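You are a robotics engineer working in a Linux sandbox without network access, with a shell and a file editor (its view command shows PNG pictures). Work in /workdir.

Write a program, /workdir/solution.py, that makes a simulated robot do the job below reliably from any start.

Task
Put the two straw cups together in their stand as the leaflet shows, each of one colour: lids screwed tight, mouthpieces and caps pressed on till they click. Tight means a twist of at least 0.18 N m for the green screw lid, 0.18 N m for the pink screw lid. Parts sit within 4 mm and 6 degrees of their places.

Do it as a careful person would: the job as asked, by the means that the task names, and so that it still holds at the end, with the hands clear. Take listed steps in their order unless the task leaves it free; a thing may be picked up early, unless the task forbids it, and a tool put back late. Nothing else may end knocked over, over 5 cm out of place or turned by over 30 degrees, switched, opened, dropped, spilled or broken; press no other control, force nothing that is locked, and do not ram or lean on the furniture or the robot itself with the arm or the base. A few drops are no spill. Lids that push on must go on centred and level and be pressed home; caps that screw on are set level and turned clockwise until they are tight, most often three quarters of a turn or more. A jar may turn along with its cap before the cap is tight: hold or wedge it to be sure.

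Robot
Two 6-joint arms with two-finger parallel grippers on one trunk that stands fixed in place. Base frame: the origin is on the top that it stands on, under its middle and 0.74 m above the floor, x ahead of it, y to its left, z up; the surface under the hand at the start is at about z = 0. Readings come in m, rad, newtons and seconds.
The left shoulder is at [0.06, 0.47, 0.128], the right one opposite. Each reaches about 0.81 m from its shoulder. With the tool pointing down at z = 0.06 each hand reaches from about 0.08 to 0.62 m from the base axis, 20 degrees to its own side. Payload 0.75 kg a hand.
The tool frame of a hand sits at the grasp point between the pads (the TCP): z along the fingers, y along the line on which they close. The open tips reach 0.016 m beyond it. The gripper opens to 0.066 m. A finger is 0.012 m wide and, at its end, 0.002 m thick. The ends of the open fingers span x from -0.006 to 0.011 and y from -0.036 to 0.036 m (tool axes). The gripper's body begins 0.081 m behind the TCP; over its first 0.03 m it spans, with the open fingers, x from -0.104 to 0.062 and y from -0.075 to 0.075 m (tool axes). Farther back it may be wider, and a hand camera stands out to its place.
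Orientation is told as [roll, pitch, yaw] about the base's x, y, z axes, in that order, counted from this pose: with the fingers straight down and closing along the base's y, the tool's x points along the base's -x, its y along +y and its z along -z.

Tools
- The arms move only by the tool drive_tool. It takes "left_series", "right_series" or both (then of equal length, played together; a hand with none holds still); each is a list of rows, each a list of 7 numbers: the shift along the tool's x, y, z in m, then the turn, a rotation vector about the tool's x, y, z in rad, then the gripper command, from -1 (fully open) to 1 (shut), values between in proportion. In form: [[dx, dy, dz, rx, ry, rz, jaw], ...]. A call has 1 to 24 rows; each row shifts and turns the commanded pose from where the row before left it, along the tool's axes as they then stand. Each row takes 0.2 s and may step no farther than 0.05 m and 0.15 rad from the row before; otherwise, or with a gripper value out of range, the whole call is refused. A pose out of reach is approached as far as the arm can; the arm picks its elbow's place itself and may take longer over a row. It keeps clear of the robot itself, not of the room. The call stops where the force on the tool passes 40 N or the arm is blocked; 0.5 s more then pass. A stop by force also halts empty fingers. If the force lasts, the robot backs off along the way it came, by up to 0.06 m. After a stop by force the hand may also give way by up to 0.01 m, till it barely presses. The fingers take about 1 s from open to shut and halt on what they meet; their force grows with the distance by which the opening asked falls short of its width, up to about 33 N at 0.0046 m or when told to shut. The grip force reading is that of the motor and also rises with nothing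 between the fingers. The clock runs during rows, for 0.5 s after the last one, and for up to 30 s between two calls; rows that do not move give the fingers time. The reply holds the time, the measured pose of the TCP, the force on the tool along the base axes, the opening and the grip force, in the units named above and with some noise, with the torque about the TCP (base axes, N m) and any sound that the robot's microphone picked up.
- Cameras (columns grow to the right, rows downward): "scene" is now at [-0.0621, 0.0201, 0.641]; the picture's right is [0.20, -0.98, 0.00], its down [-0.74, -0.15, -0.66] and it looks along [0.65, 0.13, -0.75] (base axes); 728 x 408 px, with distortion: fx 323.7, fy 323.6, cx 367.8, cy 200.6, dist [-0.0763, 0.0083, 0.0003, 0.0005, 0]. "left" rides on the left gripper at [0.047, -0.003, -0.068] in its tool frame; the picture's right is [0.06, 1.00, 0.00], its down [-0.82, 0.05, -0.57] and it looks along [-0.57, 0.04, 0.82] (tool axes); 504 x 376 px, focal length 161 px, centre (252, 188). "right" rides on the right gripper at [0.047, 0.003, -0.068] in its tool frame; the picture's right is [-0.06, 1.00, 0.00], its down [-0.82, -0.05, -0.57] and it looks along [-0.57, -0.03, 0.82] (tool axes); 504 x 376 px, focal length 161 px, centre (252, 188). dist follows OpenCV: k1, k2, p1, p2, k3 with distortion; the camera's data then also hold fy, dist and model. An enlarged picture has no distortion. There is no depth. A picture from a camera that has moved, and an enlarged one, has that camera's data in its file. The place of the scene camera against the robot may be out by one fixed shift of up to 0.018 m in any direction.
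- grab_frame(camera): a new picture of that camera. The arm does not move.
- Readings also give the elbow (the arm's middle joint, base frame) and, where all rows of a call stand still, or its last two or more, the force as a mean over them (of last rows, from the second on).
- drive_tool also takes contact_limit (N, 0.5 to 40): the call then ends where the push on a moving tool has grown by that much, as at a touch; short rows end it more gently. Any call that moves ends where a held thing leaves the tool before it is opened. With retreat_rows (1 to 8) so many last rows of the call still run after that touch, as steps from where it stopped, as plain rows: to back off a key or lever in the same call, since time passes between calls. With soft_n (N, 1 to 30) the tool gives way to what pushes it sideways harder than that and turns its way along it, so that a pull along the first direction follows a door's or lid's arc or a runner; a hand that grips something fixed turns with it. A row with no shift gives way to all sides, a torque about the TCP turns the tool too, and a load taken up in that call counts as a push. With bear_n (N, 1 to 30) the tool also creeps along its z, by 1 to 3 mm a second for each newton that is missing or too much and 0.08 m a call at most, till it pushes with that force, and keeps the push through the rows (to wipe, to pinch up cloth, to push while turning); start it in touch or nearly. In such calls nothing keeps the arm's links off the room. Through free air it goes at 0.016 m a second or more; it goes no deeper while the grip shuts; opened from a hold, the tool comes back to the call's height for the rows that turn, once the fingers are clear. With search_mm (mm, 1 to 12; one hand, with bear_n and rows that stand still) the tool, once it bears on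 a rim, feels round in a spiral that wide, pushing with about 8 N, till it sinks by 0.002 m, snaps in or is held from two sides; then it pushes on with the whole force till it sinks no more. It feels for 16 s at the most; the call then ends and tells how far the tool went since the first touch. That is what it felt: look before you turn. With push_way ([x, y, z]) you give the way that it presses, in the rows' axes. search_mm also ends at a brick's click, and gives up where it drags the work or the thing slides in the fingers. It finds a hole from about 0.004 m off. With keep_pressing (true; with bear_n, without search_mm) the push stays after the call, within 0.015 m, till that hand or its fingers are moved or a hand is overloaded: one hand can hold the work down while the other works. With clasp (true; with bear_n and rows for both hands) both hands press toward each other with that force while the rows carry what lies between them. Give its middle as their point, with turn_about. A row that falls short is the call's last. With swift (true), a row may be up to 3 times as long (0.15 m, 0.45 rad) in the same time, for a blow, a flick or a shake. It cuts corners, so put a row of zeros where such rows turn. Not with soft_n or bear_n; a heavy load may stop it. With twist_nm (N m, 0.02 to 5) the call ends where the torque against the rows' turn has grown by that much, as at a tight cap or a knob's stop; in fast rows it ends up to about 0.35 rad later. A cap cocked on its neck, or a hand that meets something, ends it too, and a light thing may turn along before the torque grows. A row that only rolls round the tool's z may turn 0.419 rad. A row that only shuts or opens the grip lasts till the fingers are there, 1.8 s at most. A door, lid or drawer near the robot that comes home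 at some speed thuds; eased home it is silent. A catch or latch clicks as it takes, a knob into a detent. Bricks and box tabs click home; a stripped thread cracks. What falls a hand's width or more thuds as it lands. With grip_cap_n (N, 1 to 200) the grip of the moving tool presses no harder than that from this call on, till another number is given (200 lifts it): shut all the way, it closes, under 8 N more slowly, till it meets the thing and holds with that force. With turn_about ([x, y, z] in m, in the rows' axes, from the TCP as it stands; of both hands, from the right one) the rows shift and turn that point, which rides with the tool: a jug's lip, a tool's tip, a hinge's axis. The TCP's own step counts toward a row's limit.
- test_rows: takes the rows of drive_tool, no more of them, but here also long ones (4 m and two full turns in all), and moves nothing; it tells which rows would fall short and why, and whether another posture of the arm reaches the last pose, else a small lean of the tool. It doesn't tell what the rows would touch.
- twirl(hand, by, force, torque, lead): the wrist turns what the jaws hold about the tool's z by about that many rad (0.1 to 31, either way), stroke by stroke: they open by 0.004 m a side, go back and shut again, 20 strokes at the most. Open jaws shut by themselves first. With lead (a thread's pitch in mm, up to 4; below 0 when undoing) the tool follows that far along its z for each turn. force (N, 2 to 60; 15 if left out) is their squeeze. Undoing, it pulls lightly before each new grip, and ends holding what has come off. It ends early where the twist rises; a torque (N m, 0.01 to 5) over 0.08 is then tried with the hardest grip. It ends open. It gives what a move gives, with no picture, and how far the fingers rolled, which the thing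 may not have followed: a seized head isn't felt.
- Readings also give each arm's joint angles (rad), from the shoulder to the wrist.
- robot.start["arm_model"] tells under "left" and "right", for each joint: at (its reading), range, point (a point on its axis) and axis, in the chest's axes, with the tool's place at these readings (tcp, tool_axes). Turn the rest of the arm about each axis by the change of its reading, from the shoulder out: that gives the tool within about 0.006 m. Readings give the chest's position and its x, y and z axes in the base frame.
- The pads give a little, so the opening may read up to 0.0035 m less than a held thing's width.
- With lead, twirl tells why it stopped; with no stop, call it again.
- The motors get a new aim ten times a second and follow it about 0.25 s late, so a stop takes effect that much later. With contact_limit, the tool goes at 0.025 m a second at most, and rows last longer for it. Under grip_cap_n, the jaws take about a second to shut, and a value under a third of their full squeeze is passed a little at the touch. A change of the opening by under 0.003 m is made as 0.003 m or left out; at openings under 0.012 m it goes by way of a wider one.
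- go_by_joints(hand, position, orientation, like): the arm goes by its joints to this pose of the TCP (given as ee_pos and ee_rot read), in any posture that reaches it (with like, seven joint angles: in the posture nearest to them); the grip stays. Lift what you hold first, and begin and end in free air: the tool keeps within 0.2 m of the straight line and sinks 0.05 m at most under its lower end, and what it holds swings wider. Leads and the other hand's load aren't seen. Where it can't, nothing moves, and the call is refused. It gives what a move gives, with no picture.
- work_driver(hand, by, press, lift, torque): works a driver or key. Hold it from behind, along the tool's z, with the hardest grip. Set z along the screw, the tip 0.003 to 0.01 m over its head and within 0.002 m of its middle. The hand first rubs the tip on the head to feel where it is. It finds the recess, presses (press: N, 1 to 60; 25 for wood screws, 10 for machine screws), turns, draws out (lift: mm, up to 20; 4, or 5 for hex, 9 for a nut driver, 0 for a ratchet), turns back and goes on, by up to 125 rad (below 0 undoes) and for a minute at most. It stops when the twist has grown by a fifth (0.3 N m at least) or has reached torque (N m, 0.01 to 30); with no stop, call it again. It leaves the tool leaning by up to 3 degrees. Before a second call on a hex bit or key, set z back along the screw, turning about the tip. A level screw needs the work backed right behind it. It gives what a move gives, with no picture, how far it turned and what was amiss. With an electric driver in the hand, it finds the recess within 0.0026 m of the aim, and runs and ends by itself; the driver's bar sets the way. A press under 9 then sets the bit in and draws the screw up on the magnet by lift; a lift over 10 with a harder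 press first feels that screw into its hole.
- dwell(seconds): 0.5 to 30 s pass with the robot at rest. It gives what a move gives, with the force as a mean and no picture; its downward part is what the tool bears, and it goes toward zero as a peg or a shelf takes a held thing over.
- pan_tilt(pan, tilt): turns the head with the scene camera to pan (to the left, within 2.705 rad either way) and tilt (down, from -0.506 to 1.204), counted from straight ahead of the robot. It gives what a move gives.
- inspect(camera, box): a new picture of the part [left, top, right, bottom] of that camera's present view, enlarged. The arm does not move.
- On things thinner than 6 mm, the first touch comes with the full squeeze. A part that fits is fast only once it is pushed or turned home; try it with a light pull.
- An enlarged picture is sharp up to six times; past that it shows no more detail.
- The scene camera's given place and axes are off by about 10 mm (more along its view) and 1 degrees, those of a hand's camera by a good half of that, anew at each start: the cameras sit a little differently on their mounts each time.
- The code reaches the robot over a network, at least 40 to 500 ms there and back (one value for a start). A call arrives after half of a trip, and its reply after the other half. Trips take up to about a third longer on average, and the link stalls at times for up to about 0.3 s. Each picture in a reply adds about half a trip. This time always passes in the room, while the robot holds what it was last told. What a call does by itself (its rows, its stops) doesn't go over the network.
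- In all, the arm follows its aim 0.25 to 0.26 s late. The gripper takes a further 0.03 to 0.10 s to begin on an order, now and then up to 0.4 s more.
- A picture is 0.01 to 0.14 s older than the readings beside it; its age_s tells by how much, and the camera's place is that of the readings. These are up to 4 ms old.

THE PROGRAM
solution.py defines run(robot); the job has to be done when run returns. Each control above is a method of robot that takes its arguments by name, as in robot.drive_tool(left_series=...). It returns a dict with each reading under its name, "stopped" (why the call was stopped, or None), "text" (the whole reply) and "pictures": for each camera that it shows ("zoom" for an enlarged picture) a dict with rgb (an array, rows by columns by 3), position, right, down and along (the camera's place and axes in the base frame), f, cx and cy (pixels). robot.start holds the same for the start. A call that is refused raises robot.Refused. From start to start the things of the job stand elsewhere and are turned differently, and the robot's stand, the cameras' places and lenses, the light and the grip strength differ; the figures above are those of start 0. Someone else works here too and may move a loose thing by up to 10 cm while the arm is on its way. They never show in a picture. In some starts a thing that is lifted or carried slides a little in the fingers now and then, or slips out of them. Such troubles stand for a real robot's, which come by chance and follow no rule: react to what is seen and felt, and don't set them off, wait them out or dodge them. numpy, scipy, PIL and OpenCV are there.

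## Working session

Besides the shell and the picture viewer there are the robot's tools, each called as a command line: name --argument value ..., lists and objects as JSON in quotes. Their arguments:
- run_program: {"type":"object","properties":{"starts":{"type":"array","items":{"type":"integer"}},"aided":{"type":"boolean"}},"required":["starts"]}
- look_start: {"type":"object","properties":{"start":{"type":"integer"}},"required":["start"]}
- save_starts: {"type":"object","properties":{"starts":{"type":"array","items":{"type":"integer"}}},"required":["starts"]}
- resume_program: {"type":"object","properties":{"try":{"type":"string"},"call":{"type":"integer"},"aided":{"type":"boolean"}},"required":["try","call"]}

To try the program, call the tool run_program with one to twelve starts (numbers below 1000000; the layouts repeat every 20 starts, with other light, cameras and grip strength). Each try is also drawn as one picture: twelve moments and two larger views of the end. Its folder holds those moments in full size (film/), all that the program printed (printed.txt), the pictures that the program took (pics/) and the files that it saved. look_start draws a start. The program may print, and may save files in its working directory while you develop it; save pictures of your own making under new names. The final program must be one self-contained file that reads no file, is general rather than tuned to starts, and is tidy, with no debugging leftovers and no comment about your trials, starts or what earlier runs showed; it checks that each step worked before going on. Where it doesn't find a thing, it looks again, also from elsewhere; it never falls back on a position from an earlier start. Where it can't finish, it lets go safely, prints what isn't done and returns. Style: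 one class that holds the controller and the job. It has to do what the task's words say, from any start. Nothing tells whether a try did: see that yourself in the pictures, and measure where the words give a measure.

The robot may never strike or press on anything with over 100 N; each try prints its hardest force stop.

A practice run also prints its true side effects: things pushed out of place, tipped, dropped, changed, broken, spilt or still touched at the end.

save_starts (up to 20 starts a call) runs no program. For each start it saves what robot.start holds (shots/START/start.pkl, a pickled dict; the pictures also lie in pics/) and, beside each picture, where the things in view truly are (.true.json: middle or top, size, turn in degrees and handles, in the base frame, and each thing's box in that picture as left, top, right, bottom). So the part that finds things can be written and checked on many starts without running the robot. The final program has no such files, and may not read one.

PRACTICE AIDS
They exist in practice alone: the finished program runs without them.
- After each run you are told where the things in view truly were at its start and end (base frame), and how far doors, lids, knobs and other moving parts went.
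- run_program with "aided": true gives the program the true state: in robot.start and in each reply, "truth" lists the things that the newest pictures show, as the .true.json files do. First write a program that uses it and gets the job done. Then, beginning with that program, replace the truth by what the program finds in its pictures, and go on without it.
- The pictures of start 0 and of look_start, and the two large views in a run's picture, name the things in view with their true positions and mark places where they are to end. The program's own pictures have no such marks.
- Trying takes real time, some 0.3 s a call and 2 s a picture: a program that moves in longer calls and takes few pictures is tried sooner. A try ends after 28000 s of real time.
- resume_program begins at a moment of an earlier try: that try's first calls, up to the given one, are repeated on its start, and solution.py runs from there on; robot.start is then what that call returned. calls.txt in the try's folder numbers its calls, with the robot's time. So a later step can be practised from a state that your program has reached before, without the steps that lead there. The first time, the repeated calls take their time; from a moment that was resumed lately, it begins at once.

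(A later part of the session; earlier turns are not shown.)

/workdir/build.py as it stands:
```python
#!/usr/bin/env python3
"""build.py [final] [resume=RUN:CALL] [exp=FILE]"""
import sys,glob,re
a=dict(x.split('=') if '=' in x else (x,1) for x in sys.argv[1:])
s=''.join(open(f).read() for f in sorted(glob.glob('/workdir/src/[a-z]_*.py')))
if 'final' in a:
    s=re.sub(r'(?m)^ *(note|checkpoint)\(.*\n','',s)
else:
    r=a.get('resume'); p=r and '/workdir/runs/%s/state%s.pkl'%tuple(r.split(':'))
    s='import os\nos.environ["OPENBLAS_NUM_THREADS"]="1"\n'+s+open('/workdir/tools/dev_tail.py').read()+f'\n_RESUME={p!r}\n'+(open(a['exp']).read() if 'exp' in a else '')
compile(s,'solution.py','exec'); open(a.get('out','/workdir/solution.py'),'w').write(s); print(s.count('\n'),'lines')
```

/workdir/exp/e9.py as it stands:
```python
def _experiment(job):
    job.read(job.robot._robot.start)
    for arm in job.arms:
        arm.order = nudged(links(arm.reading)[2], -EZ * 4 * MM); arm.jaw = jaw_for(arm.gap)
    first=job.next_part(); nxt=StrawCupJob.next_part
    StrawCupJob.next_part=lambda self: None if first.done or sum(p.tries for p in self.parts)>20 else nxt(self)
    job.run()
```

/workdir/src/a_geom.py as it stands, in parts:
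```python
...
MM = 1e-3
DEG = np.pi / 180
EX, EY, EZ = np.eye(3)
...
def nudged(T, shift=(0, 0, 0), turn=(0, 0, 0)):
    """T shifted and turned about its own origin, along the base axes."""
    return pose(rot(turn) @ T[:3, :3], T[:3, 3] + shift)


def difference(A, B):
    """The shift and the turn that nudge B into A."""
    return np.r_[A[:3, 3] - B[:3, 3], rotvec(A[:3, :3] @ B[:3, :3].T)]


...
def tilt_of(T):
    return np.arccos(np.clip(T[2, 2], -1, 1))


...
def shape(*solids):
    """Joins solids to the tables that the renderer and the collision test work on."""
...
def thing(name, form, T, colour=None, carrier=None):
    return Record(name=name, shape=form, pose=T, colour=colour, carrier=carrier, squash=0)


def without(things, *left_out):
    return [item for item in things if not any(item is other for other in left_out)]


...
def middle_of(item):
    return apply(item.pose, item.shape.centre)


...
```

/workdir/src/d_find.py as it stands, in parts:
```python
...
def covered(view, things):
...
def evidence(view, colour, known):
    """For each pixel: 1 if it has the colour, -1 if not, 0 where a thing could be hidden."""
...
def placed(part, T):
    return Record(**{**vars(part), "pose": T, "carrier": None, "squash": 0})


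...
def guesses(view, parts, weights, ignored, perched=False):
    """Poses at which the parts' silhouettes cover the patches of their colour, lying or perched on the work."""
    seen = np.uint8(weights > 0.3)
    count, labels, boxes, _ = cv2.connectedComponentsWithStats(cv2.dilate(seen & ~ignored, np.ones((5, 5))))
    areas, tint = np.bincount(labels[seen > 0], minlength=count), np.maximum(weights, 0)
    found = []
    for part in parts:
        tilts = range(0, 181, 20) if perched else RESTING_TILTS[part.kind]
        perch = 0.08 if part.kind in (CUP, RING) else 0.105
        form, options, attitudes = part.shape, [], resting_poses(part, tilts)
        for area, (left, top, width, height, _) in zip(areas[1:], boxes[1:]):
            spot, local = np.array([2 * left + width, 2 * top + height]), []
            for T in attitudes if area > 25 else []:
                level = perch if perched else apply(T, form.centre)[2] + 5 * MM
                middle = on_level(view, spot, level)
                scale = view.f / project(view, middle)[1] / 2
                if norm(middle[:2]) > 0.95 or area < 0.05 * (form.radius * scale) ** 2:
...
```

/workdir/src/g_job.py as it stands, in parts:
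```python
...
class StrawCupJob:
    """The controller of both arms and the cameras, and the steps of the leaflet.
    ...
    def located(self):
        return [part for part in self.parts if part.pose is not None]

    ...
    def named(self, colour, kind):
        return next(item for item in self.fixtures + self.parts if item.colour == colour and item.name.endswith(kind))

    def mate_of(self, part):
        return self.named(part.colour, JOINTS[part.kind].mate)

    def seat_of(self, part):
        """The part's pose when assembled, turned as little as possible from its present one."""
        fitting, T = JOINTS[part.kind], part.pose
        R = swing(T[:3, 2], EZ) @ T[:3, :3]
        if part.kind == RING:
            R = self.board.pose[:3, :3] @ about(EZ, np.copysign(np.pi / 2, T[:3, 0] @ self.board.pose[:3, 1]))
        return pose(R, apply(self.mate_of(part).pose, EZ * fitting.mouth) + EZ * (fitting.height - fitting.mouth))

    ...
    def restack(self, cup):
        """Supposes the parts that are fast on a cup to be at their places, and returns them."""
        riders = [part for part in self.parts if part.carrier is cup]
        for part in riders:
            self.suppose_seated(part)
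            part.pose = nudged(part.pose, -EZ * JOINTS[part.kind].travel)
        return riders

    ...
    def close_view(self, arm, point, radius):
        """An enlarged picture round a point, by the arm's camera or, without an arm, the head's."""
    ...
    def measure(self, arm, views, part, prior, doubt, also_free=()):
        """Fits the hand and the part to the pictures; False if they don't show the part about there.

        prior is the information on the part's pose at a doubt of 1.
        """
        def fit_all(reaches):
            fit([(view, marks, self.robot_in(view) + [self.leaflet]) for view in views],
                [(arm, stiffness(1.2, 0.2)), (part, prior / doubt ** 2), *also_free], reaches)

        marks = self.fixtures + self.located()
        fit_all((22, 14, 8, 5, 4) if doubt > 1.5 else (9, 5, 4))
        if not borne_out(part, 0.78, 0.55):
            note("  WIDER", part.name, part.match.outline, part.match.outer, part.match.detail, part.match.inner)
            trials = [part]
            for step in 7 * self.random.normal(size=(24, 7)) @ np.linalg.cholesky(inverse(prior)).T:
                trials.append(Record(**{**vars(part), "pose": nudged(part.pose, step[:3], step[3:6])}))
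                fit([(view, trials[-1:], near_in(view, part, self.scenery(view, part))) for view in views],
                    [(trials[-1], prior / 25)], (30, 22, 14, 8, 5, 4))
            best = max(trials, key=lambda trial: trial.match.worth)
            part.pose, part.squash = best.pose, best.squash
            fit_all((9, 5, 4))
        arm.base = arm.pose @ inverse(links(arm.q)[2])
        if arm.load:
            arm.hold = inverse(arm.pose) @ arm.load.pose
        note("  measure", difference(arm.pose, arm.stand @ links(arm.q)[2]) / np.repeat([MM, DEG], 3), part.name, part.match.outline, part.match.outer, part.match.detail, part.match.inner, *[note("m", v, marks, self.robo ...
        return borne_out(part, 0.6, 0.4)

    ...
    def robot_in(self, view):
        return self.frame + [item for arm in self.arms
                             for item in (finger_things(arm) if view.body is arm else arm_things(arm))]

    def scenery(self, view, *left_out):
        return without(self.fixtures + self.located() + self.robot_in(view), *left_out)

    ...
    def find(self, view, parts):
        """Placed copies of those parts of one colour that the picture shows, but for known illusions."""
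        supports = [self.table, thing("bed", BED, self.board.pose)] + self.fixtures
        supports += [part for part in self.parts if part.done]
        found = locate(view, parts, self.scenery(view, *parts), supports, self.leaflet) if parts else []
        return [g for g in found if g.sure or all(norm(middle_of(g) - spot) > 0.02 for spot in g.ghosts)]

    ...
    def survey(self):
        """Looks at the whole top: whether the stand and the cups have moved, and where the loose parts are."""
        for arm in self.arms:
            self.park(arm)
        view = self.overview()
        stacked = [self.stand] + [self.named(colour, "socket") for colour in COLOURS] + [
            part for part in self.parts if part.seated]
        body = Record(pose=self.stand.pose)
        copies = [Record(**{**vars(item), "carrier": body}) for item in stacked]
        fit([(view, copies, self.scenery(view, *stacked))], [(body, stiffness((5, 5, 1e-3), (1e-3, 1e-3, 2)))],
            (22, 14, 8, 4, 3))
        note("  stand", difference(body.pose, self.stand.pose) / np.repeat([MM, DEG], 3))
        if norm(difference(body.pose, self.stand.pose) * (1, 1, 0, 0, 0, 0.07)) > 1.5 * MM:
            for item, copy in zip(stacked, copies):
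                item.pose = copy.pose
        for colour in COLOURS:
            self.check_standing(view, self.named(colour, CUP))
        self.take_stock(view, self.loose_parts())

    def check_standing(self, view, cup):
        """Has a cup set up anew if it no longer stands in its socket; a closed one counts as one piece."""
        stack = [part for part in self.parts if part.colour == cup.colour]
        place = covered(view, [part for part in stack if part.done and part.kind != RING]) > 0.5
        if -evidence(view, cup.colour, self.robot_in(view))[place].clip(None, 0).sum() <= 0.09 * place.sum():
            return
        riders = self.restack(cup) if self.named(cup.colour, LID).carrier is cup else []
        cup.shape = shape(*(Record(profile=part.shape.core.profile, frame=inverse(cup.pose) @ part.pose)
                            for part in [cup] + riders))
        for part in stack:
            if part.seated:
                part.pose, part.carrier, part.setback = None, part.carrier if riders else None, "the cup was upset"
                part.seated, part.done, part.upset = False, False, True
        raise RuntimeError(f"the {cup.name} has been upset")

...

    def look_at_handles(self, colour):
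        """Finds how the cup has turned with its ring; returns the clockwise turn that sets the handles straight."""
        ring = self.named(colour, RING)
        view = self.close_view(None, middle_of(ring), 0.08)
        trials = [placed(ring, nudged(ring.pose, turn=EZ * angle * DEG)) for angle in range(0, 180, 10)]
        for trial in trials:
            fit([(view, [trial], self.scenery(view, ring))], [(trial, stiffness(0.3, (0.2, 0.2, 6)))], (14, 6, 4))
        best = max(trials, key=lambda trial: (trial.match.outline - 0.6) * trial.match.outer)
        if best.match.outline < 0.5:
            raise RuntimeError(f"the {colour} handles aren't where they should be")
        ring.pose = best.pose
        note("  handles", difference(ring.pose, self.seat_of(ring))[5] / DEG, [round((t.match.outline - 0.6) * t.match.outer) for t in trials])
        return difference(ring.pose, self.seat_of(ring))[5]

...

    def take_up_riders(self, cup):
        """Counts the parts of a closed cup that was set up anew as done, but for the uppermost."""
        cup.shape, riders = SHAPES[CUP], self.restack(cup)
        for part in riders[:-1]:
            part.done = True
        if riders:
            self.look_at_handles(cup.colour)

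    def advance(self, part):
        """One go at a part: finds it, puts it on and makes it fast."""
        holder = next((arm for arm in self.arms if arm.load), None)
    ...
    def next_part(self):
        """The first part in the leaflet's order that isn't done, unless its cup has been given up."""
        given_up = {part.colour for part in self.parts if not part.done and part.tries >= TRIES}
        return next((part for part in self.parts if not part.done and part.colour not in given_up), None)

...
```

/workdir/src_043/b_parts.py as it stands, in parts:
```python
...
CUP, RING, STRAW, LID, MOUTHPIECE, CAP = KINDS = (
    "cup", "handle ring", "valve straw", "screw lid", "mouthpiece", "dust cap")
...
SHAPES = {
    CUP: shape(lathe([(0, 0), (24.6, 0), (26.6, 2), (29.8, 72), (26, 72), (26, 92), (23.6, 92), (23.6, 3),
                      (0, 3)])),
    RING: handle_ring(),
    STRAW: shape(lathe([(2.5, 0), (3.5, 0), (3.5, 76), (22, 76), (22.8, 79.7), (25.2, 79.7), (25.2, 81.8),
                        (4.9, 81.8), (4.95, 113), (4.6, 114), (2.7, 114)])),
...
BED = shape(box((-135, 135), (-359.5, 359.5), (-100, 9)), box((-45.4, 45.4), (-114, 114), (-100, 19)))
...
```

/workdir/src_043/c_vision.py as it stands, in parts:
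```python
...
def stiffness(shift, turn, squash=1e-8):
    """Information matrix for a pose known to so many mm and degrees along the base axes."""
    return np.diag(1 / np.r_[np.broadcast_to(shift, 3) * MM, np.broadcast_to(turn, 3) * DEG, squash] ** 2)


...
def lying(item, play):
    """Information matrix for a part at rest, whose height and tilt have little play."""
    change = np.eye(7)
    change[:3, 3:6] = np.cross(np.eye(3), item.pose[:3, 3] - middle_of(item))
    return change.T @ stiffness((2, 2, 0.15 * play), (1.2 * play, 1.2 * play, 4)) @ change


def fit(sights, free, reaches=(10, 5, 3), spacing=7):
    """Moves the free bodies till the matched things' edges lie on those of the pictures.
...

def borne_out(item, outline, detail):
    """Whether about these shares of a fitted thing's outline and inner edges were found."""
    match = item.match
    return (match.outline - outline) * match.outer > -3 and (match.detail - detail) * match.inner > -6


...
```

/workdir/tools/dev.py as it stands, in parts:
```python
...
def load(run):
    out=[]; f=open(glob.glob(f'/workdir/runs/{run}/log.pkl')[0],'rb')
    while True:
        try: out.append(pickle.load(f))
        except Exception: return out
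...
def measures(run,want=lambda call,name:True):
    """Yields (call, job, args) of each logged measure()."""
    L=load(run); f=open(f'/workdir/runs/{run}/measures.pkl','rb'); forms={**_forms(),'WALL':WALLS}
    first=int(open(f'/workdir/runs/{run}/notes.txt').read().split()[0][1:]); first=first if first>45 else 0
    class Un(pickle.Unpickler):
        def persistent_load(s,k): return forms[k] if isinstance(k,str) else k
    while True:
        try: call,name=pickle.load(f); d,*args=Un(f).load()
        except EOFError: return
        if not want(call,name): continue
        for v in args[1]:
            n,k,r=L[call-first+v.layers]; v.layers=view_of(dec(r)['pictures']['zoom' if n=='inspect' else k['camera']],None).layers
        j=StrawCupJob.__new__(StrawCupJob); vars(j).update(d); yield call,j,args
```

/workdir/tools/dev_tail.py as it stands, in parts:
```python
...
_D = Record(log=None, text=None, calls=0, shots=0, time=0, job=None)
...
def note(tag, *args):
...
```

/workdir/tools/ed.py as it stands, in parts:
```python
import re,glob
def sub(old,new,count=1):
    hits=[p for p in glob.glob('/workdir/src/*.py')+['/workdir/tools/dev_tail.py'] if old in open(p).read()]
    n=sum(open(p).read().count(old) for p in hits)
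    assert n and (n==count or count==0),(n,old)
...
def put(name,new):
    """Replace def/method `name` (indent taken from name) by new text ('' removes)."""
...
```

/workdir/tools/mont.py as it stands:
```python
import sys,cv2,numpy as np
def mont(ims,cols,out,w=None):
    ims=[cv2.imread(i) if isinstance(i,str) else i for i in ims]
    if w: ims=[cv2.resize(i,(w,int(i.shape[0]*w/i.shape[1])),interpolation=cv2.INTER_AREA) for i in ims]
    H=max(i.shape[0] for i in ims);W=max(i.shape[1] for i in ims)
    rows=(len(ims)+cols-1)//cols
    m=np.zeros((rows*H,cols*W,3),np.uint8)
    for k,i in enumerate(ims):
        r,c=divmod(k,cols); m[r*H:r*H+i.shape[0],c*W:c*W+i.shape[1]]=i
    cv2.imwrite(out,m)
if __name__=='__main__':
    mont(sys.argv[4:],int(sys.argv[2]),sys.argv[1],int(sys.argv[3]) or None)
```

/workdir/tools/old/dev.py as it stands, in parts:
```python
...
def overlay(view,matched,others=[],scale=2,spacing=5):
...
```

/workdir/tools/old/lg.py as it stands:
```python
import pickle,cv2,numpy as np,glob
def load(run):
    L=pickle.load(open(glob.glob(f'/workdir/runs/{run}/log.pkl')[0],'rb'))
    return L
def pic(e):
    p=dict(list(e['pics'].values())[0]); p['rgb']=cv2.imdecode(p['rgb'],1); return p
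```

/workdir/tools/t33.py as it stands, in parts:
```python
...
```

View /tmp/a.jpg

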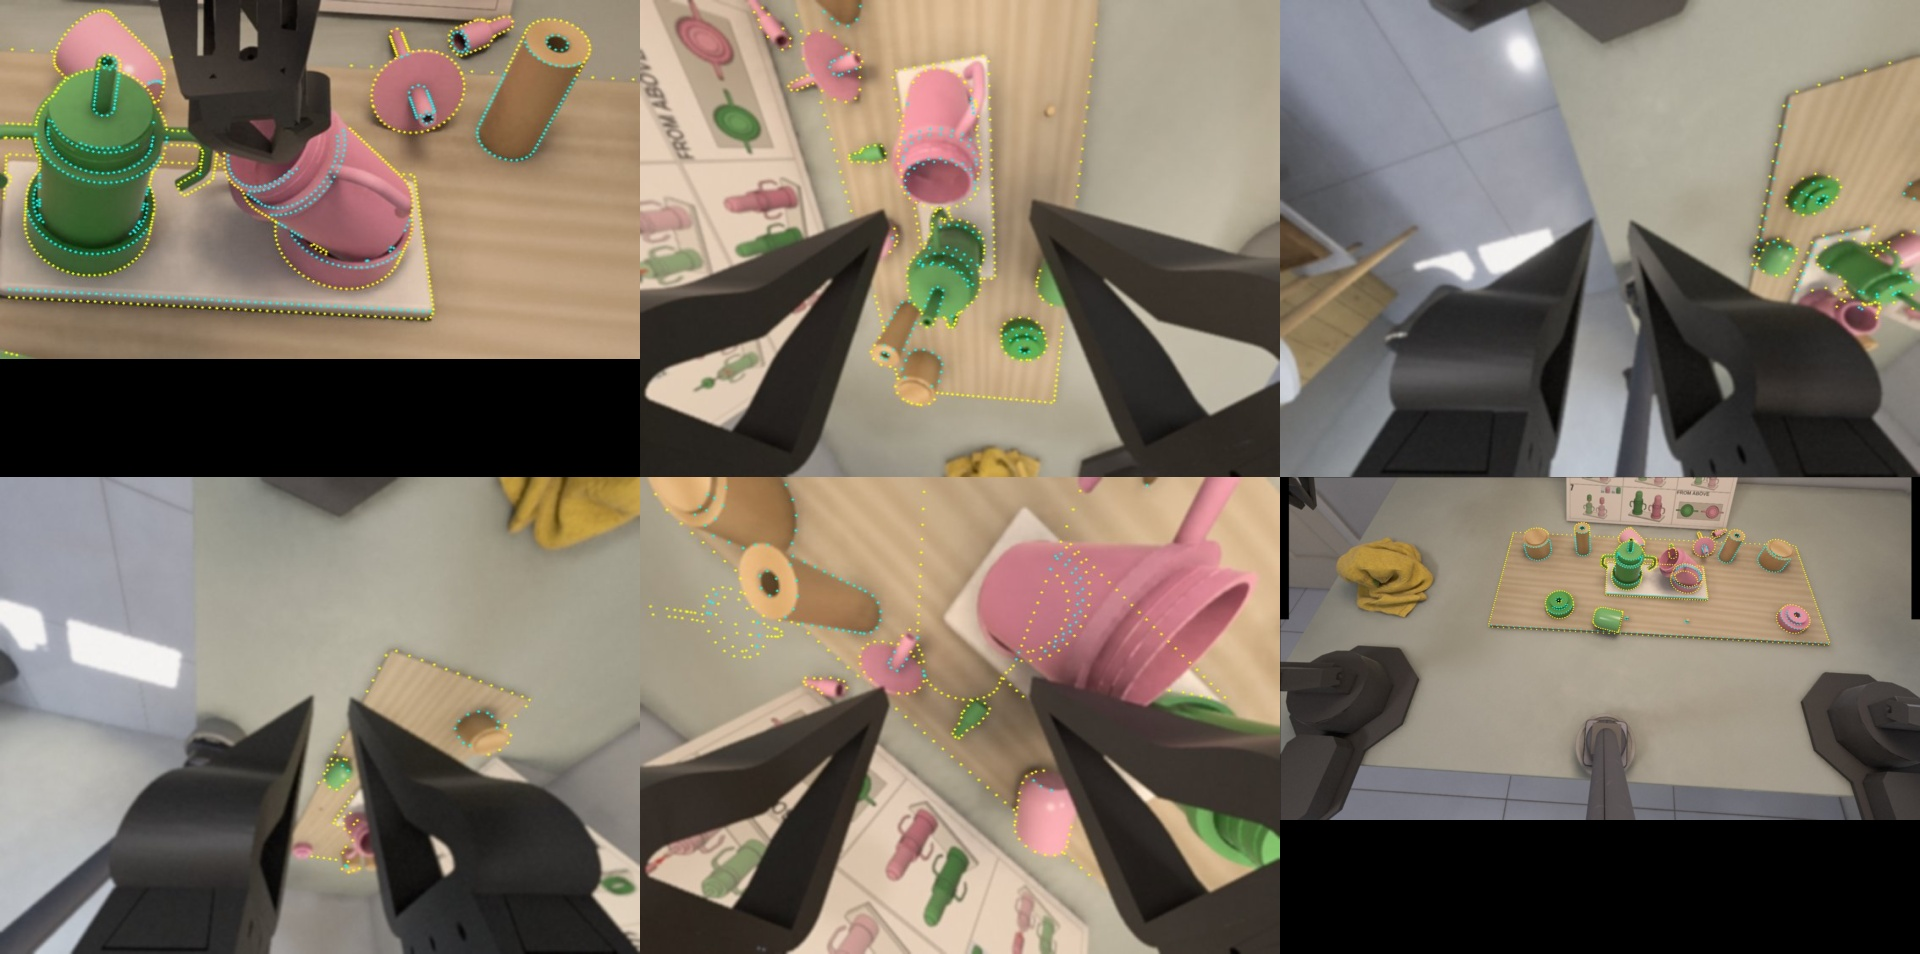

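```bash
cd /workdir/tools; cat > /tmp/e.py <<'E'
from ed import *
put('    check_standing','''    def check_standing(self, view, cup):
        """Has a cup that no longer stands in its socket set up anew, in one piece with what is on it."""
        stack = [part for part in self.parts if part.colour == cup.colour and part.done and part.kind != RING]
        place = covered(view, stack) > 0.5
        if -evidence(view, cup.colour, self.robot_in(view))[place].clip(None, 0).sum() <= 0.08 * place.sum():
            return
        stack = [cup] + self.restack(cup)
        cup.shape = shape(*(Record(profile=part.shape.core.profile, frame=inverse(cup.pose) @ part.pose)
                            for part in stack))
        cup.upset = True
        for part in stack:
            part.pose, part.seated, part.done, part.setback = None, False, False, "the cup was upset"
        raise RuntimeError(f"the {cup.name} has been upset")
''')
put('    take_up_riders','''    def take_up_riders(self, cup):
        """Accounts for the parts on a cup that was set up anew; the uppermost has its step done again."""
        cup.shape, cup.upset, riders = SHAPES[CUP], False, self.restack(cup)
        for part in riders:
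            part.done = part.kind == RING or part is not riders[-1]
            part.carrier = cup if part.done else None
        if riders and self.find_handles(cup.colour) is None:
            for part in riders:
                part.pose, part.carrier, part.seated, part.done = None, None, False, False
''')
put('    look_at_handles','''    def find_handles(self, colour):
        """Finds how the ring is turned on its cup; returns the ring, or None if it isn't there."""
        ring = self.named(colour, RING)
        view = self.close_view(None, middle_of(ring), 0.08)
        trials = [placed(ring, nudged(ring.pose, turn=EZ * angle * DEG)) for angle in range(0, 180, 10)]
        for trial in trials:
            fit([(view, [trial], self.scenery(view, ring))], [(trial, stiffness(0.3, (0.2, 0.2, 6)))], (14, 6, 4))
        best = max(trials, key=lambda trial: (trial.match.outline - 0.6) * trial.match.outer)
        note("  handles", difference(best.pose, self.seat_of(best))[5] / DEG, [round((t.match.outline - 0.6) * t.match.outer) for t in trials])
        if best.match.outline < 0.5:
            return None
        ring.pose = best.pose
        return ring

    def look_at_handles(self, colour):
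        """The clockwise turn of the cup that would set its handles straight."""
        ring = self.find_handles(colour)
        if ring is None:
            raise RuntimeError(f"the {colour} handles aren't where they should be")
        return difference(ring.pose, self.seat_of(ring))[5]
''')
sub("perch = 0.08 if part.kind in (CUP, RING) else 0.105","perch = 0.08 if part.upset else 0.105")
put('borne_out','''def borne_out(part, outline, detail):
    """Whether about these shares of a fitted part's outline and inner edges were found.

    Less is asked of an upset cup, since it isn't known what is still on it.
    """
    match, (outline, detail) = part.match, np.multiply((outline, detail), 0.7 if part.upset else 1)
    return (match.outline - outline) * match.outer > -3 and (match.detail - detail) * match.inner > -6
''')
sub('''    """Information matrix for a part at rest, whose height and tilt have little play."""
    change = np.eye(7)
''','''    """Information matrix for a part at rest, whose height and tilt have little play unless it is upset."""
    change, play = np.eye(7), play * (8 if item.upset else 1)
''')
E
PYTHONPATH=. python3 /tmp/e.py; grep -n "borne_out\|lying(" ../src/*.py | cut -c1-150; cd ..; ./build.py resume=043_start307:304 exp=exp/e9.py
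```

```text
../src/c_vision.py:247:def lying(item, play):
../src/c_vision.py:302:def borne_out(part, outline, detail):
../src/d_find.py:202:            fit([sight], [(guess, lying(guess, 1))], (4, 3), 5)
../src/g_job.py:264:        if not borne_out(part, 0.78, 0.55):
../src/g_job.py:278:        return borne_out(part, 0.6, 0.4)
../src/g_job.py:337:        fit([(view, [guess], known)], [(guess, lying(guess, 0.2))], (6, 3), 5)
../src/g_job.py:344:        return guess.sure or guess.seen + guess.missed < 0.3 or guess.missed < 0.06 and borne_out(guess, 0.95, 0.6)
../src/g_job.py:513:        self.measure(arm, views, part, lying(part, 1.5), 1.5)
../src/g_job.py:514:        for rival in [] if borne_out(part, 0.95, 0.7) else self.find(views[1], [part]):
../src/g_job.py:515:            fit([(view, [rival], self.scenery(view, part)) for view in views], [(rival, lying(rival, 1.5))])
../src/g_job.py:519:        if not borne_out(part, 0.72, 0.2):
2128 lines
```

```bash
cd /workdir; sed -i 's/(8 if item.upset else 1)/(5 if item.upset else 1)/' src/c_vision.py; ./build.py resume=043_start307:304 exp=exp/e9.py
```

```text
2128 lines
```

resume_program --try "042_start307" --call 359 --aided true

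```text
start 307: the program ran to its end; ended at 653 s after 128 calls; force stops 0; side effects: none; picture: runs/045_start307/film.png
truly, at the start (base frame, m): green cup middle [0.461, 0.121, 0.055], turned -112.0 degrees; green handle ring middle [0.403, 0.243, 0.033], turned -16.0 degrees; green valve straw middle [0.186, 0.091, 0.057], turned 85.0 degrees; pink cup middle [0.227, -0.291, 0.055], turned -124.0 degrees; pink handle ring middle [0.438, -0.385, 0.039], turned -90.0 degrees; pink valve straw middle [0.464, -0.207, 0.025], turned -107.0 degrees; green screw lid middle [0.28, 0.113, 0.023], turned -124.0 degrees; green mouthpiece middle [0.452, -0.144, 0.017], turned 95.0 degrees; green dust cap middle [0.246, 0.007, 0.031], turned 167.0 degrees; pink screw lid middle [0.275, -0.39, 0.023], turned -90.0 degrees; pink mouthpiece middle [0.53, -0.273, 0.008], turned -150.0 degrees; pink dust cap middle [0.477, -0.066, 0.031], turned 132.0 degrees; white cup stand middle [0.36, -0.1, 0.024], turned -90.0 degrees; straw cup board middle [0.36, -0.1, 0.044], turned -90.0 degrees; straw cup leaflet middle [0.642, -0.082, 0.133], turned -91.0 degrees
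truly, at the end (base frame, m): green cup middle [0.361, -0.031, 0.065], turned -100.0 degrees; green handle ring middle [0.362, -0.031, 0.074], turned -87.0 degrees; green valve straw middle [0.362, -0.031, 0.088], turned 60.0 degrees; pink cup middle [0.359, -0.167, 0.065], turned -85.0 degrees; pink handle ring middle [0.359, -0.169, 0.074], turned -84.0 degrees; pink valve straw middle [0.358, -0.168, 0.088], turned 126.0 degrees; green screw lid middle [0.28, 0.113, 0.023], turned -124.0 degrees; green mouthpiece middle [0.452, -0.144, 0.017], turned 95.0 degrees; green dust cap middle [0.243, 0.008, 0.031], turned 168.0 degrees; pink screw lid middle [0.275, -0.39, 0.023], turned -90.0 degrees; pink mouthpiece middle [0.53, -0.273, 0.008], turned -150.0 degrees; pink dust cap middle [0.46, -0.045, 0.031], turned 129.0 degrees; yellow t-shirt middle [0.335, 0.518, 0.032], its own corners (two of the hem, then the upper outer ends) [[0.34, 0.439, 0.001], [0.332, 0.511, 0.001], [0.434, 0.567, 0.001], [0.259, 0.463, 0.001]], the middle of its top edge [0.358, 0.602, 0.005], 21% lying open
Not done: the green screw lid (not begun).
Not done: the pink screw lid (not begun).
Not done: the green mouthpiece (not begun).
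Not done: the pink mouthpiece (not begun).
Not done: the green dust cap (not begun).
Not done: the pink dust cap (not begun).
```

```bash
cd /workdir; grep -E "TROUBLE|found|plan|measure|WIDER|handles|gripped|in hand|rival" runs/045_start307/notes.txt | head -30 | cut -c1-150
```

```text
[308 o0] TROUBLE the pink cup has been upset
[312 o0] found pink valve straw [ 483.31 -227.86   24.4 ] 67.84 True 0.97 0.00 1.00
[312 o0] found pink cup [ 348.19 -149.94   88.48] 43.89 False 0.63 0.01 0.76
[312 o1] plan pink cup right 0.17 0.00 0.03 0.13 tilt 15.09 30.00  52.00 65.00 0
[315 o3]   measure [-0.87 -0.98 -0.13  0.25 -0.08 -0.12] pink cup 0.54 85 0.44 139  
[315 o3]   rival [ 362.6  -123.47   77.42] 157.09 -47.80 -10.10
[320 o3]   gripped 0.00 52.00 20.90
[320 o3] TROUBLE the fingers missed the pink cup
[328 o4] plan pink cup right 1.64 1.50 1.59 0.05 tilt 23.86 20.00  58.60 66.00 0
[331 o4]   WIDER pink cup 0.47 80 0.48 89
[331 o6]   measure [-1.19 -1.3  -0.44  0.29 -0.05 -0.16] pink cup 0.00 0 0.00 0  
[332 o6] TROUBLE no hand can get at the pink cup
[336 o6] found pink cup [ 348.63 -149.95   88.37] 43.11 False 0.64 0.01 0.75
[336 o7] plan pink cup right 1.77 0.00 1.72 0.05 tilt 27.33 20.00  52.00 65.00 0
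[339 o7]   WIDER pink cup 0.50 98 0.50 149
[339 o9]   measure [-0.4  -1.53  0.18  0.24 -0.06  0.08] pink cup 0.74 94 0.69 134  
[340 o9] plan pink cup right 1.85 0.00 1.62 0.23 tilt 10.01 40.00  52.00 65.00 0
[343 o11]   measure [-1.14 -1.88  1.69  0.4  -0.04  0.21] pink cup 0.80 99 0.75 138  
[347 o11]   gripped 54.20 52.00 16.20
[349 o12]   measure [-1.63  0.25  0.92  0.12 -0.14  0.11] pink cup 0.53 45 0.78 82 
[349 o12]   in hand [ 1.68 -2.16  4.26  0.49 -4.28 -0.62] 0.08
[352 o14]   measure [ 0.05 -0.26 -0.88  0.13  0.16  0.02] pink cup 0.67 148 0.66 267  
[355 o16]   measure [-0.16 -0.17 -0.9   0.04 -0.39  0.44] pink cup 0.65 152 0.77 269  
[363 o18]   measure [-0.33 -0.23 -0.78  0.06 -0.54  0.48] pink cup 0.63 146 0.77 275  
[371 o20]   measure [-0.3  -0.15 -0.64  0.01 -0.68  0.47] pink cup 0.62 139 0.77 275  
[384 o20]   WIDER pink cup 0.40 129 0.76 289
[384 o22]   measure [-1.68  0.5  -0.15 -0.14 -0.38 -0.09] pink cup 0.64 128 0.62 297  
[385 o22]   handles 5.41 (46 46 -38 -19 4 6 7 6 10 0 -12 -37 -49 -51 -49 -46 -51 -49)
[390 o23] plan pink valve straw right 0.67 0.00 0.02 0.65 tilt 9.57 70.00  10.00 23.00 0
[393 o25]   measure [-1.   -0.26  0.05  0.05 -0.05  0.04] pink valve straw 0.98 56 0.90 21  
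```

resume_program --try "042_start307" --call 405 --aided true

```text
start 307: the program ran to its end; ended at 900 s after 235 calls; force stops 0; side effects: none; picture: runs/046_start307/film.png
truly, at the start (base frame, m): green cup middle [0.461, 0.121, 0.055], turned -112.0 degrees; green handle ring middle [0.403, 0.243, 0.033], turned -16.0 degrees; green valve straw middle [0.186, 0.091, 0.057], turned 85.0 degrees; pink cup middle [0.227, -0.291, 0.055], turned -124.0 degrees; pink handle ring middle [0.438, -0.385, 0.039], turned -90.0 degrees; pink valve straw middle [0.464, -0.207, 0.025], turned -107.0 degrees; green screw lid middle [0.28, 0.113, 0.023], turned -124.0 degrees; green mouthpiece middle [0.452, -0.144, 0.017], turned 95.0 degrees; green dust cap middle [0.246, 0.007, 0.031], turned 167.0 degrees; pink screw lid middle [0.275, -0.39, 0.023], turned -90.0 degrees; pink mouthpiece middle [0.53, -0.273, 0.008], turned -150.0 degrees; pink dust cap middle [0.477, -0.066, 0.031], turned 132.0 degrees; white cup stand middle [0.36, -0.1, 0.024], turned -90.0 degrees; straw cup board middle [0.36, -0.1, 0.044], turned -90.0 degrees; straw cup leaflet middle [0.642, -0.082, 0.133], turned -91.0 degrees
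truly, at the end (base frame, m): green cup middle [0.362, -0.026, 0.065], turned -100.0 degrees; green handle ring middle [0.363, -0.026, 0.074], turned -87.0 degrees; green valve straw middle [0.363, -0.026, 0.088], turned 60.0 degrees; pink cup middle [0.362, -0.163, 0.065], turned -38.0 degrees; pink handle ring middle [0.362, -0.164, 0.074], turned -44.0 degrees; pink valve straw middle [0.363, -0.164, 0.088], turned 124.0 degrees; green screw lid middle [0.28, 0.113, 0.023], turned -124.0 degrees; green mouthpiece middle [0.452, -0.144, 0.017], turned 95.0 degrees; green dust cap middle [0.244, 0.008, 0.031], turned 168.0 degrees; pink screw lid middle [0.275, -0.39, 0.023], turned -90.0 degrees; pink mouthpiece middle [0.53, -0.273, 0.008], turned -150.0 degrees; pink dust cap middle [0.46, -0.045, 0.031], turned 129.0 degrees; yellow t-shirt middle [0.335, 0.518, 0.032], its own corners (two of the hem, then the upper outer ends) [[0.34, 0.439, 0.001], [0.332, 0.511, 0.001], [0.434, 0.567, 0.001], [0.259, 0.463, 0.001]], the middle of its top edge [0.358, 0.602, 0.005], 21% lying open
Not done: the green screw lid (not begun).
Not done: the pink screw lid (not begun).
Not done: the green mouthpiece (not begun).
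Not done: the pink mouthpiece (not begun).
Not done: the green dust cap (not begun).
Not done: the pink dust cap (not begun).
```

```bash
cd /workdir; grep -E "TROUBLE|found|plan|handles|gripped|in hand|rival|stand|off pink cup" runs/046_start307/notes.txt | head -60 | cut -c1-150
```

```text
[308 o0]   stand [-1.09  5.58  0.   -0.    0.   -0.33]
[308 o0] TROUBLE the pink cup has been upset
[312 o0]   stand [-0.18  0.36  0.   -0.    0.   -0.18]
[312 o0] found pink valve straw [ 495.63 -221.99   24.64] 69.96 True 0.97 0.00 1.00
[312 o0] found pink cup [ 341.58 -150.78   90.06] 22.21 False 0.57 0.01 0.62
[312 o1] plan pink cup right 0.04 0.00 0.03 0.01 tilt 13.24 10.00  52.00 65.00 0
[315 o3]   rival [ 354.62 -158.87   86.33] 161.98 -10.50 -2.10
[315 o3] TROUBLE the pink cup is gone
[320 o3]   stand [-0.19  0.34  0.   -0.    0.   -0.18]
[322 o4] found pink cup [ 363.99 -161.95   90.93] 160.84 False 0.37 -0.00 1.00
[323 o5] plan pink cup right 4.82 0.30 1.15 inf tilt 61.16 100.00 (STOPOVER [0.11 0.11 0.03] 87.00) 52.00 65.00 0
[326 o7]   rival [234.05 118.53  38.8 ] 86.80 -0.60 -25.10
[327 o7] plan pink cup left 1.35 0.00 0.41 0.95 tilt 45.71 50.00  52.00 65.00 0
[331 o9] TROUBLE the pink cup is gone
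[337 o9]   stand [-0.18  0.35  0.   -0.    0.   -0.18]
[341 o11] found pink cup [ 381.6  -184.27   79.99] 66.37 False 0.82 0.00 1.00
[342 o12] plan pink cup right 0.50 0.00 0.45 0.05 tilt 46.75 20.00  52.00 65.00 0
[346 o14] plan pink cup right 0.43 0.00 0.42 0.01 tilt 36.77 10.00  52.00 65.00 0
[351 o16] TROUBLE something is in the way to the pink cup
[359 o16]   stand [ 0.39  0.2   0.   -0.    0.    0.04]
[359 o17] plan pink cup right 1.84 1.50 1.58 0.26 tilt 7.06 40.00  58.60 66.00 0
[363 o19] TROUBLE no hand can get at the pink cup
[367 o19]   stand [ 0.31  0.27  0.   -0.    0.   -0.03]
[371 o21] found pink cup [ 379.79 -177.92   78.13] 60.34 False 0.69 0.01 0.83
[372 o22] plan pink cup right 2.00 1.50 1.99 0.01 tilt 50.51 10.00  58.60 66.00 0
[378 o24] plan pink cup right 1.66 0.00 1.59 0.07 tilt 10.71 20.00  52.00 65.00 0
[388 o26]   gripped 49.50 52.00 14.90
[390 o27]   in hand [-2.3   0.18  0.61 -0.83  1.25 -0.31] 0.29
[393 o29]   off pink cup [-1.54  2.37 48.82] 1.87 0.00 mate [ -1.03 -63.07  19.  ] 0.00
[396 o31]   off pink cup [-0.21  0.53 33.05] 0.26 0.00 mate [ -1.13 -63.05  19.  ] 0.00
[405 o33]   off pink cup [-0.5  -0.78 21.87] 0.20 0.00 mate [ -1.13 -62.93  19.  ] 0.00
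[415 o35]   off pink cup [-1.29  0.41 14.72] 0.53 0.00 mate [ -0.95 -62.96  19.  ] 0.00
[436 o37]   off pink cup [-2.59  0.73  2.84] 0.51 0.00 mate [  0.31 -63.15  19.  ] 0.00
[436 o37] TROUBLE the pink cup doesn't sit right
[441 o37]   stand [ 0.17  0.17  0.   -0.    0.   -0.25]
[441 o38] plan pink cup right 1.57 0.00 1.56 0.01 tilt 10.11 10.00  52.00 65.00 0
[448 o40]   gripped 50.70 52.00 14.90
[450 o41]   in hand [ 0.33  0.35  0.01  0.25 -1.16  0.35] 0.47
[453 o43]   off pink cup [-1.37 -0.11 46.63] 0.42 0.42 mate [  0.31 -63.32  19.  ] 0.00
[456 o45]   off pink cup [ 0.27 -0.13 33.47] 0.14 0.64 mate [  0.17 -63.21  19.  ] 0.00
[464 o47]   off pink cup [ 0.    0.18 22.32] 0.19 0.69 mate [  0.16 -63.17  19.  ] 0.00
[473 o49]   off pink cup [-0.87  0.09 14.63] 0.45 0.36 mate [  0.39 -63.14  19.  ] 0.00
[487 o51]   off pink cup [-1.49 -0.73 -0.31] 1.43 0.00 mate [  0.5  -63.13  19.  ] 0.00
[488 o51]   handles 50.24 (-48 -47 -40 -12 0 12 11 12 12 12 8 -22 -37 -45 -47 -47 -46 -45)
[493 o51]   stand [ 0.13  0.06  0.   -0.    0.   -0.14]
[493 o52] plan pink valve straw right 0.68 0.00 0.02 0.66 tilt 9.39 70.00  10.00 23.00 0
[506 o54]   gripped 7.40 10.00 18.60
[508 o55]   in hand [ 1.34  0.26 -0.81 -0.31 -0.91 -1.36] 13.99
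[539 o65]   stand [ 0.18  0.06  0.   -0.    0.   -0.27]
```

View /workdir/runs/046_start307/film.png

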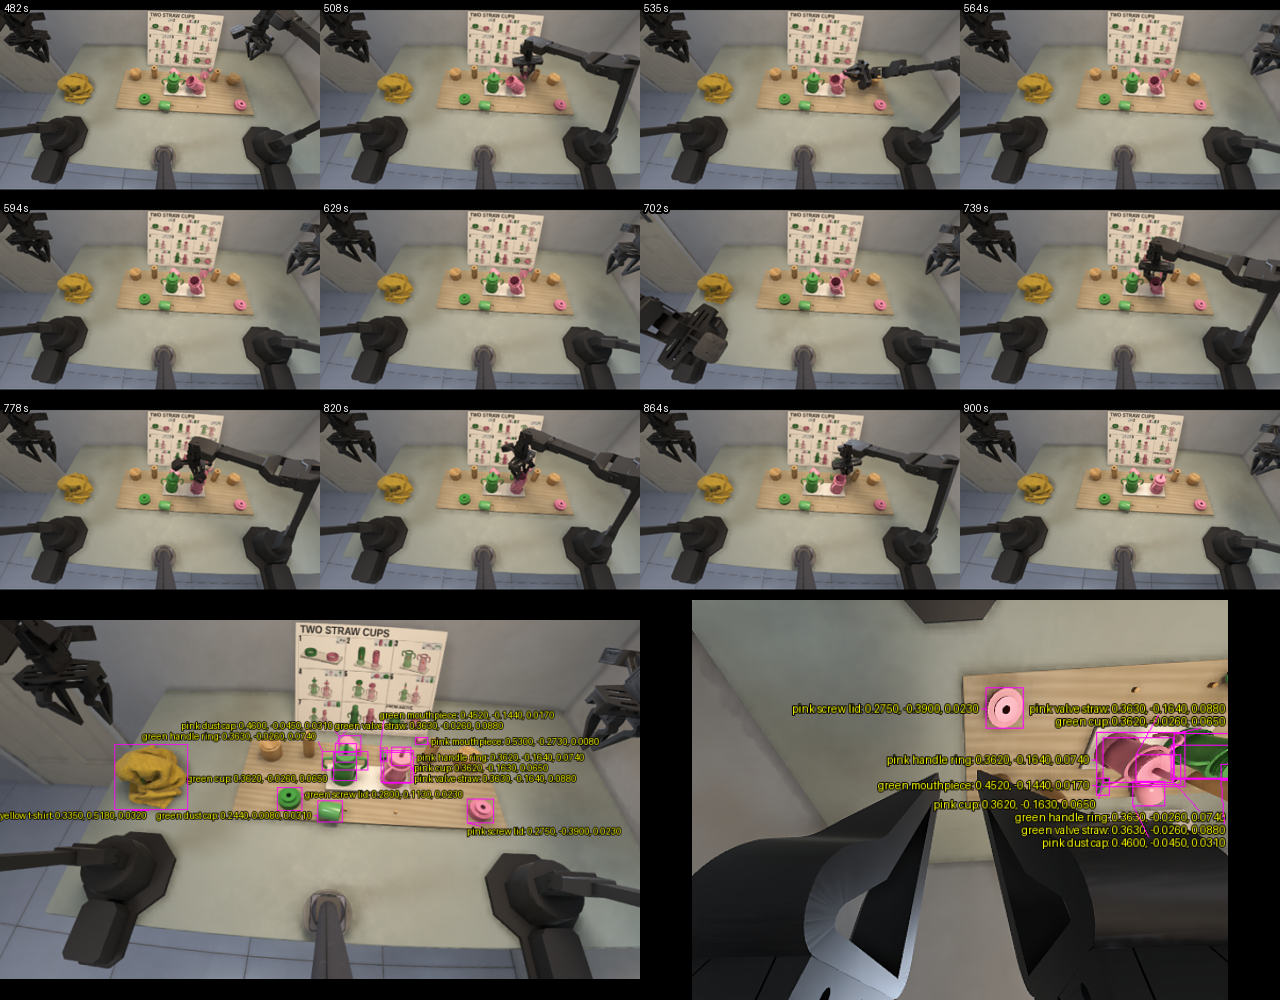

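```bash
cd /workdir/tools; cat > t34.py <<'E'
from dev import *
import dev
dev._D.text=open('/dev/null','w'); os.chdir('/tmp'); ims=[]
for run,calls in (('045_start307',(315,339)),('046_start307',(315,))):
    L=load(run)
    for call,j,args in measures(run,lambda c,n:c in calls):
        part=args[2]; tr=[x for x in L[call-304][2]['truth'] if x['name']==part.name][0]
        print(run,call,'true',tr['centre'],tr['tilt'],'start',middle_of(part)/MM,tilt_of(part.pose)/DEG)
        ok=j.measure(*args); m=part.match
        print('   ',middle_of(part)/MM,tilt_of(part.pose)/DEG,m.outline,m.outer,m.detail,m.inner)
        ims+=[overlay(v,j.fixtures+j.located(),j.robot_in(v),1.3) for v in args[1]]
mont(ims,2,'/tmp/a.jpg',700)
E
sed -i "s/first=int(open(f'\/workdir\/runs\/{run}\/notes.txt').read().split()\[0\]\[1:\]); first=first if first>45 else 0/first=int(open(f'\/workdir\/runs\/{run}\/notes.txt').read().split()[0][1:]); first=first if first>45 else 0/" dev.py; python3 t34.py
```

```text
045_start307 315 true [0.359, -0.147, 0.069] 46 start [ 348.19 -149.94   88.48] 43.88611112563167
    [ 349.49 -149.88   87.88] 43.34947978642895 0.5411764705882353 85 0.43884892086330934 139
045_start307 339 true [0.359, -0.147, 0.069] 46 start [ 348.63 -149.95   88.37] 43.114533670212374
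    [ 366.12 -155.25   67.5 ] 47.270969309513525 0.7446808510638298 94 0.6940298507462687 134
046_start307 315 true [0.354, -0.149, 0.071] 25 start [ 341.58 -150.78   90.06] 22.213019378353977
    [ 348.79 -152.39   86.84] 23.711459018055514 0.4375 48 0.5655172413793104 145
```

View /tmp/a.jpg

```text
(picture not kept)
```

```bash
cd /workdir/tools; cat > /tmp/e.py <<'E'
from ed import *
sub('''        supports = [self.table, thing("bed", BED, self.board.pose)] + self.fixtures
        supports += [part for part in self.parts if part.done]
''','''        supports = [self.table, thing("bed", BED, self.board.pose)] + [part for part in self.parts if part.done]
        supports += without(self.fixtures, *(self.mate_of(part) for part in parts if part.upset))
''')
put('borne_out','''def borne_out(item, outline, detail):
    """Whether about these shares of a fitted thing's outline and inner edges were found."""
    match = item.match
    return (match.outline - outline) * match.outer > -3 and (match.detail - detail) * match.inner > -6
''')
sub("return borne_out(part, 0.6, 0.4)","return borne_out(part, 0.42 if part.upset else 0.6, 0.4)")
sub("if not borne_out(part, 0.72, 0.2):","if not borne_out(part, 0.55 if part.upset else 0.72, 0.2):")
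sub("def check_standing(self, view, cup):","def check_standing(self, view, cup):")
E
PYTHONPATH=. python3 /tmp/e.py; python3 t33.py | grep -E "found pink (cup|han)"; python3 t34.py; cd ..; cat > exp/e10.py <<'E'
def _experiment(job):
    job.named("pink", LID).carrier = job.named("pink", CUP)
    first=job.next_part(); nxt=StrawCupJob.next_part
    StrawCupJob.next_part=lambda self: None if first.done or sum(p.tries for p in self.parts)>22 else nxt(self)
    job.run()
E
./build.py resume=036_start204:626 exp=exp/e10.py
```

```text
[0 o0] found pink cup [ 366.03 -154.01   69.41] 44.38 True 0.69 0.00 0.80
[0 o1] found pink cup [ 192.27 -381.28   34.5 ] 90.72 True 0.97 0.02 0.81
[0 o2] found pink cup [ 189.8  -374.6    33.39] 90.68 True 0.92 0.02 0.83
045_start307 315 true [0.359, -0.147, 0.069] 46 start [ 348.19 -149.94   88.48] 43.88611112563167
    [ 277.36 -151.05  -65.7 ] 150.95664849656964 0.0 0 0.0 0
045_start307 339 true [0.359, -0.147, 0.069] 46 start [ 348.63 -149.95   88.37] 43.114533670212374
    [ 366.12 -155.25   67.5 ] 47.270969309513525 0.7446808510638298 94 0.6940298507462687 134
046_start307 315 true [0.354, -0.149, 0.071] 25 start [ 341.58 -150.78   90.06] 22.213019378353977
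    [ 348.79 -152.39   86.84] 23.711459018055514 0.4375 48 0.5655172413793104 145
2123 lines
```

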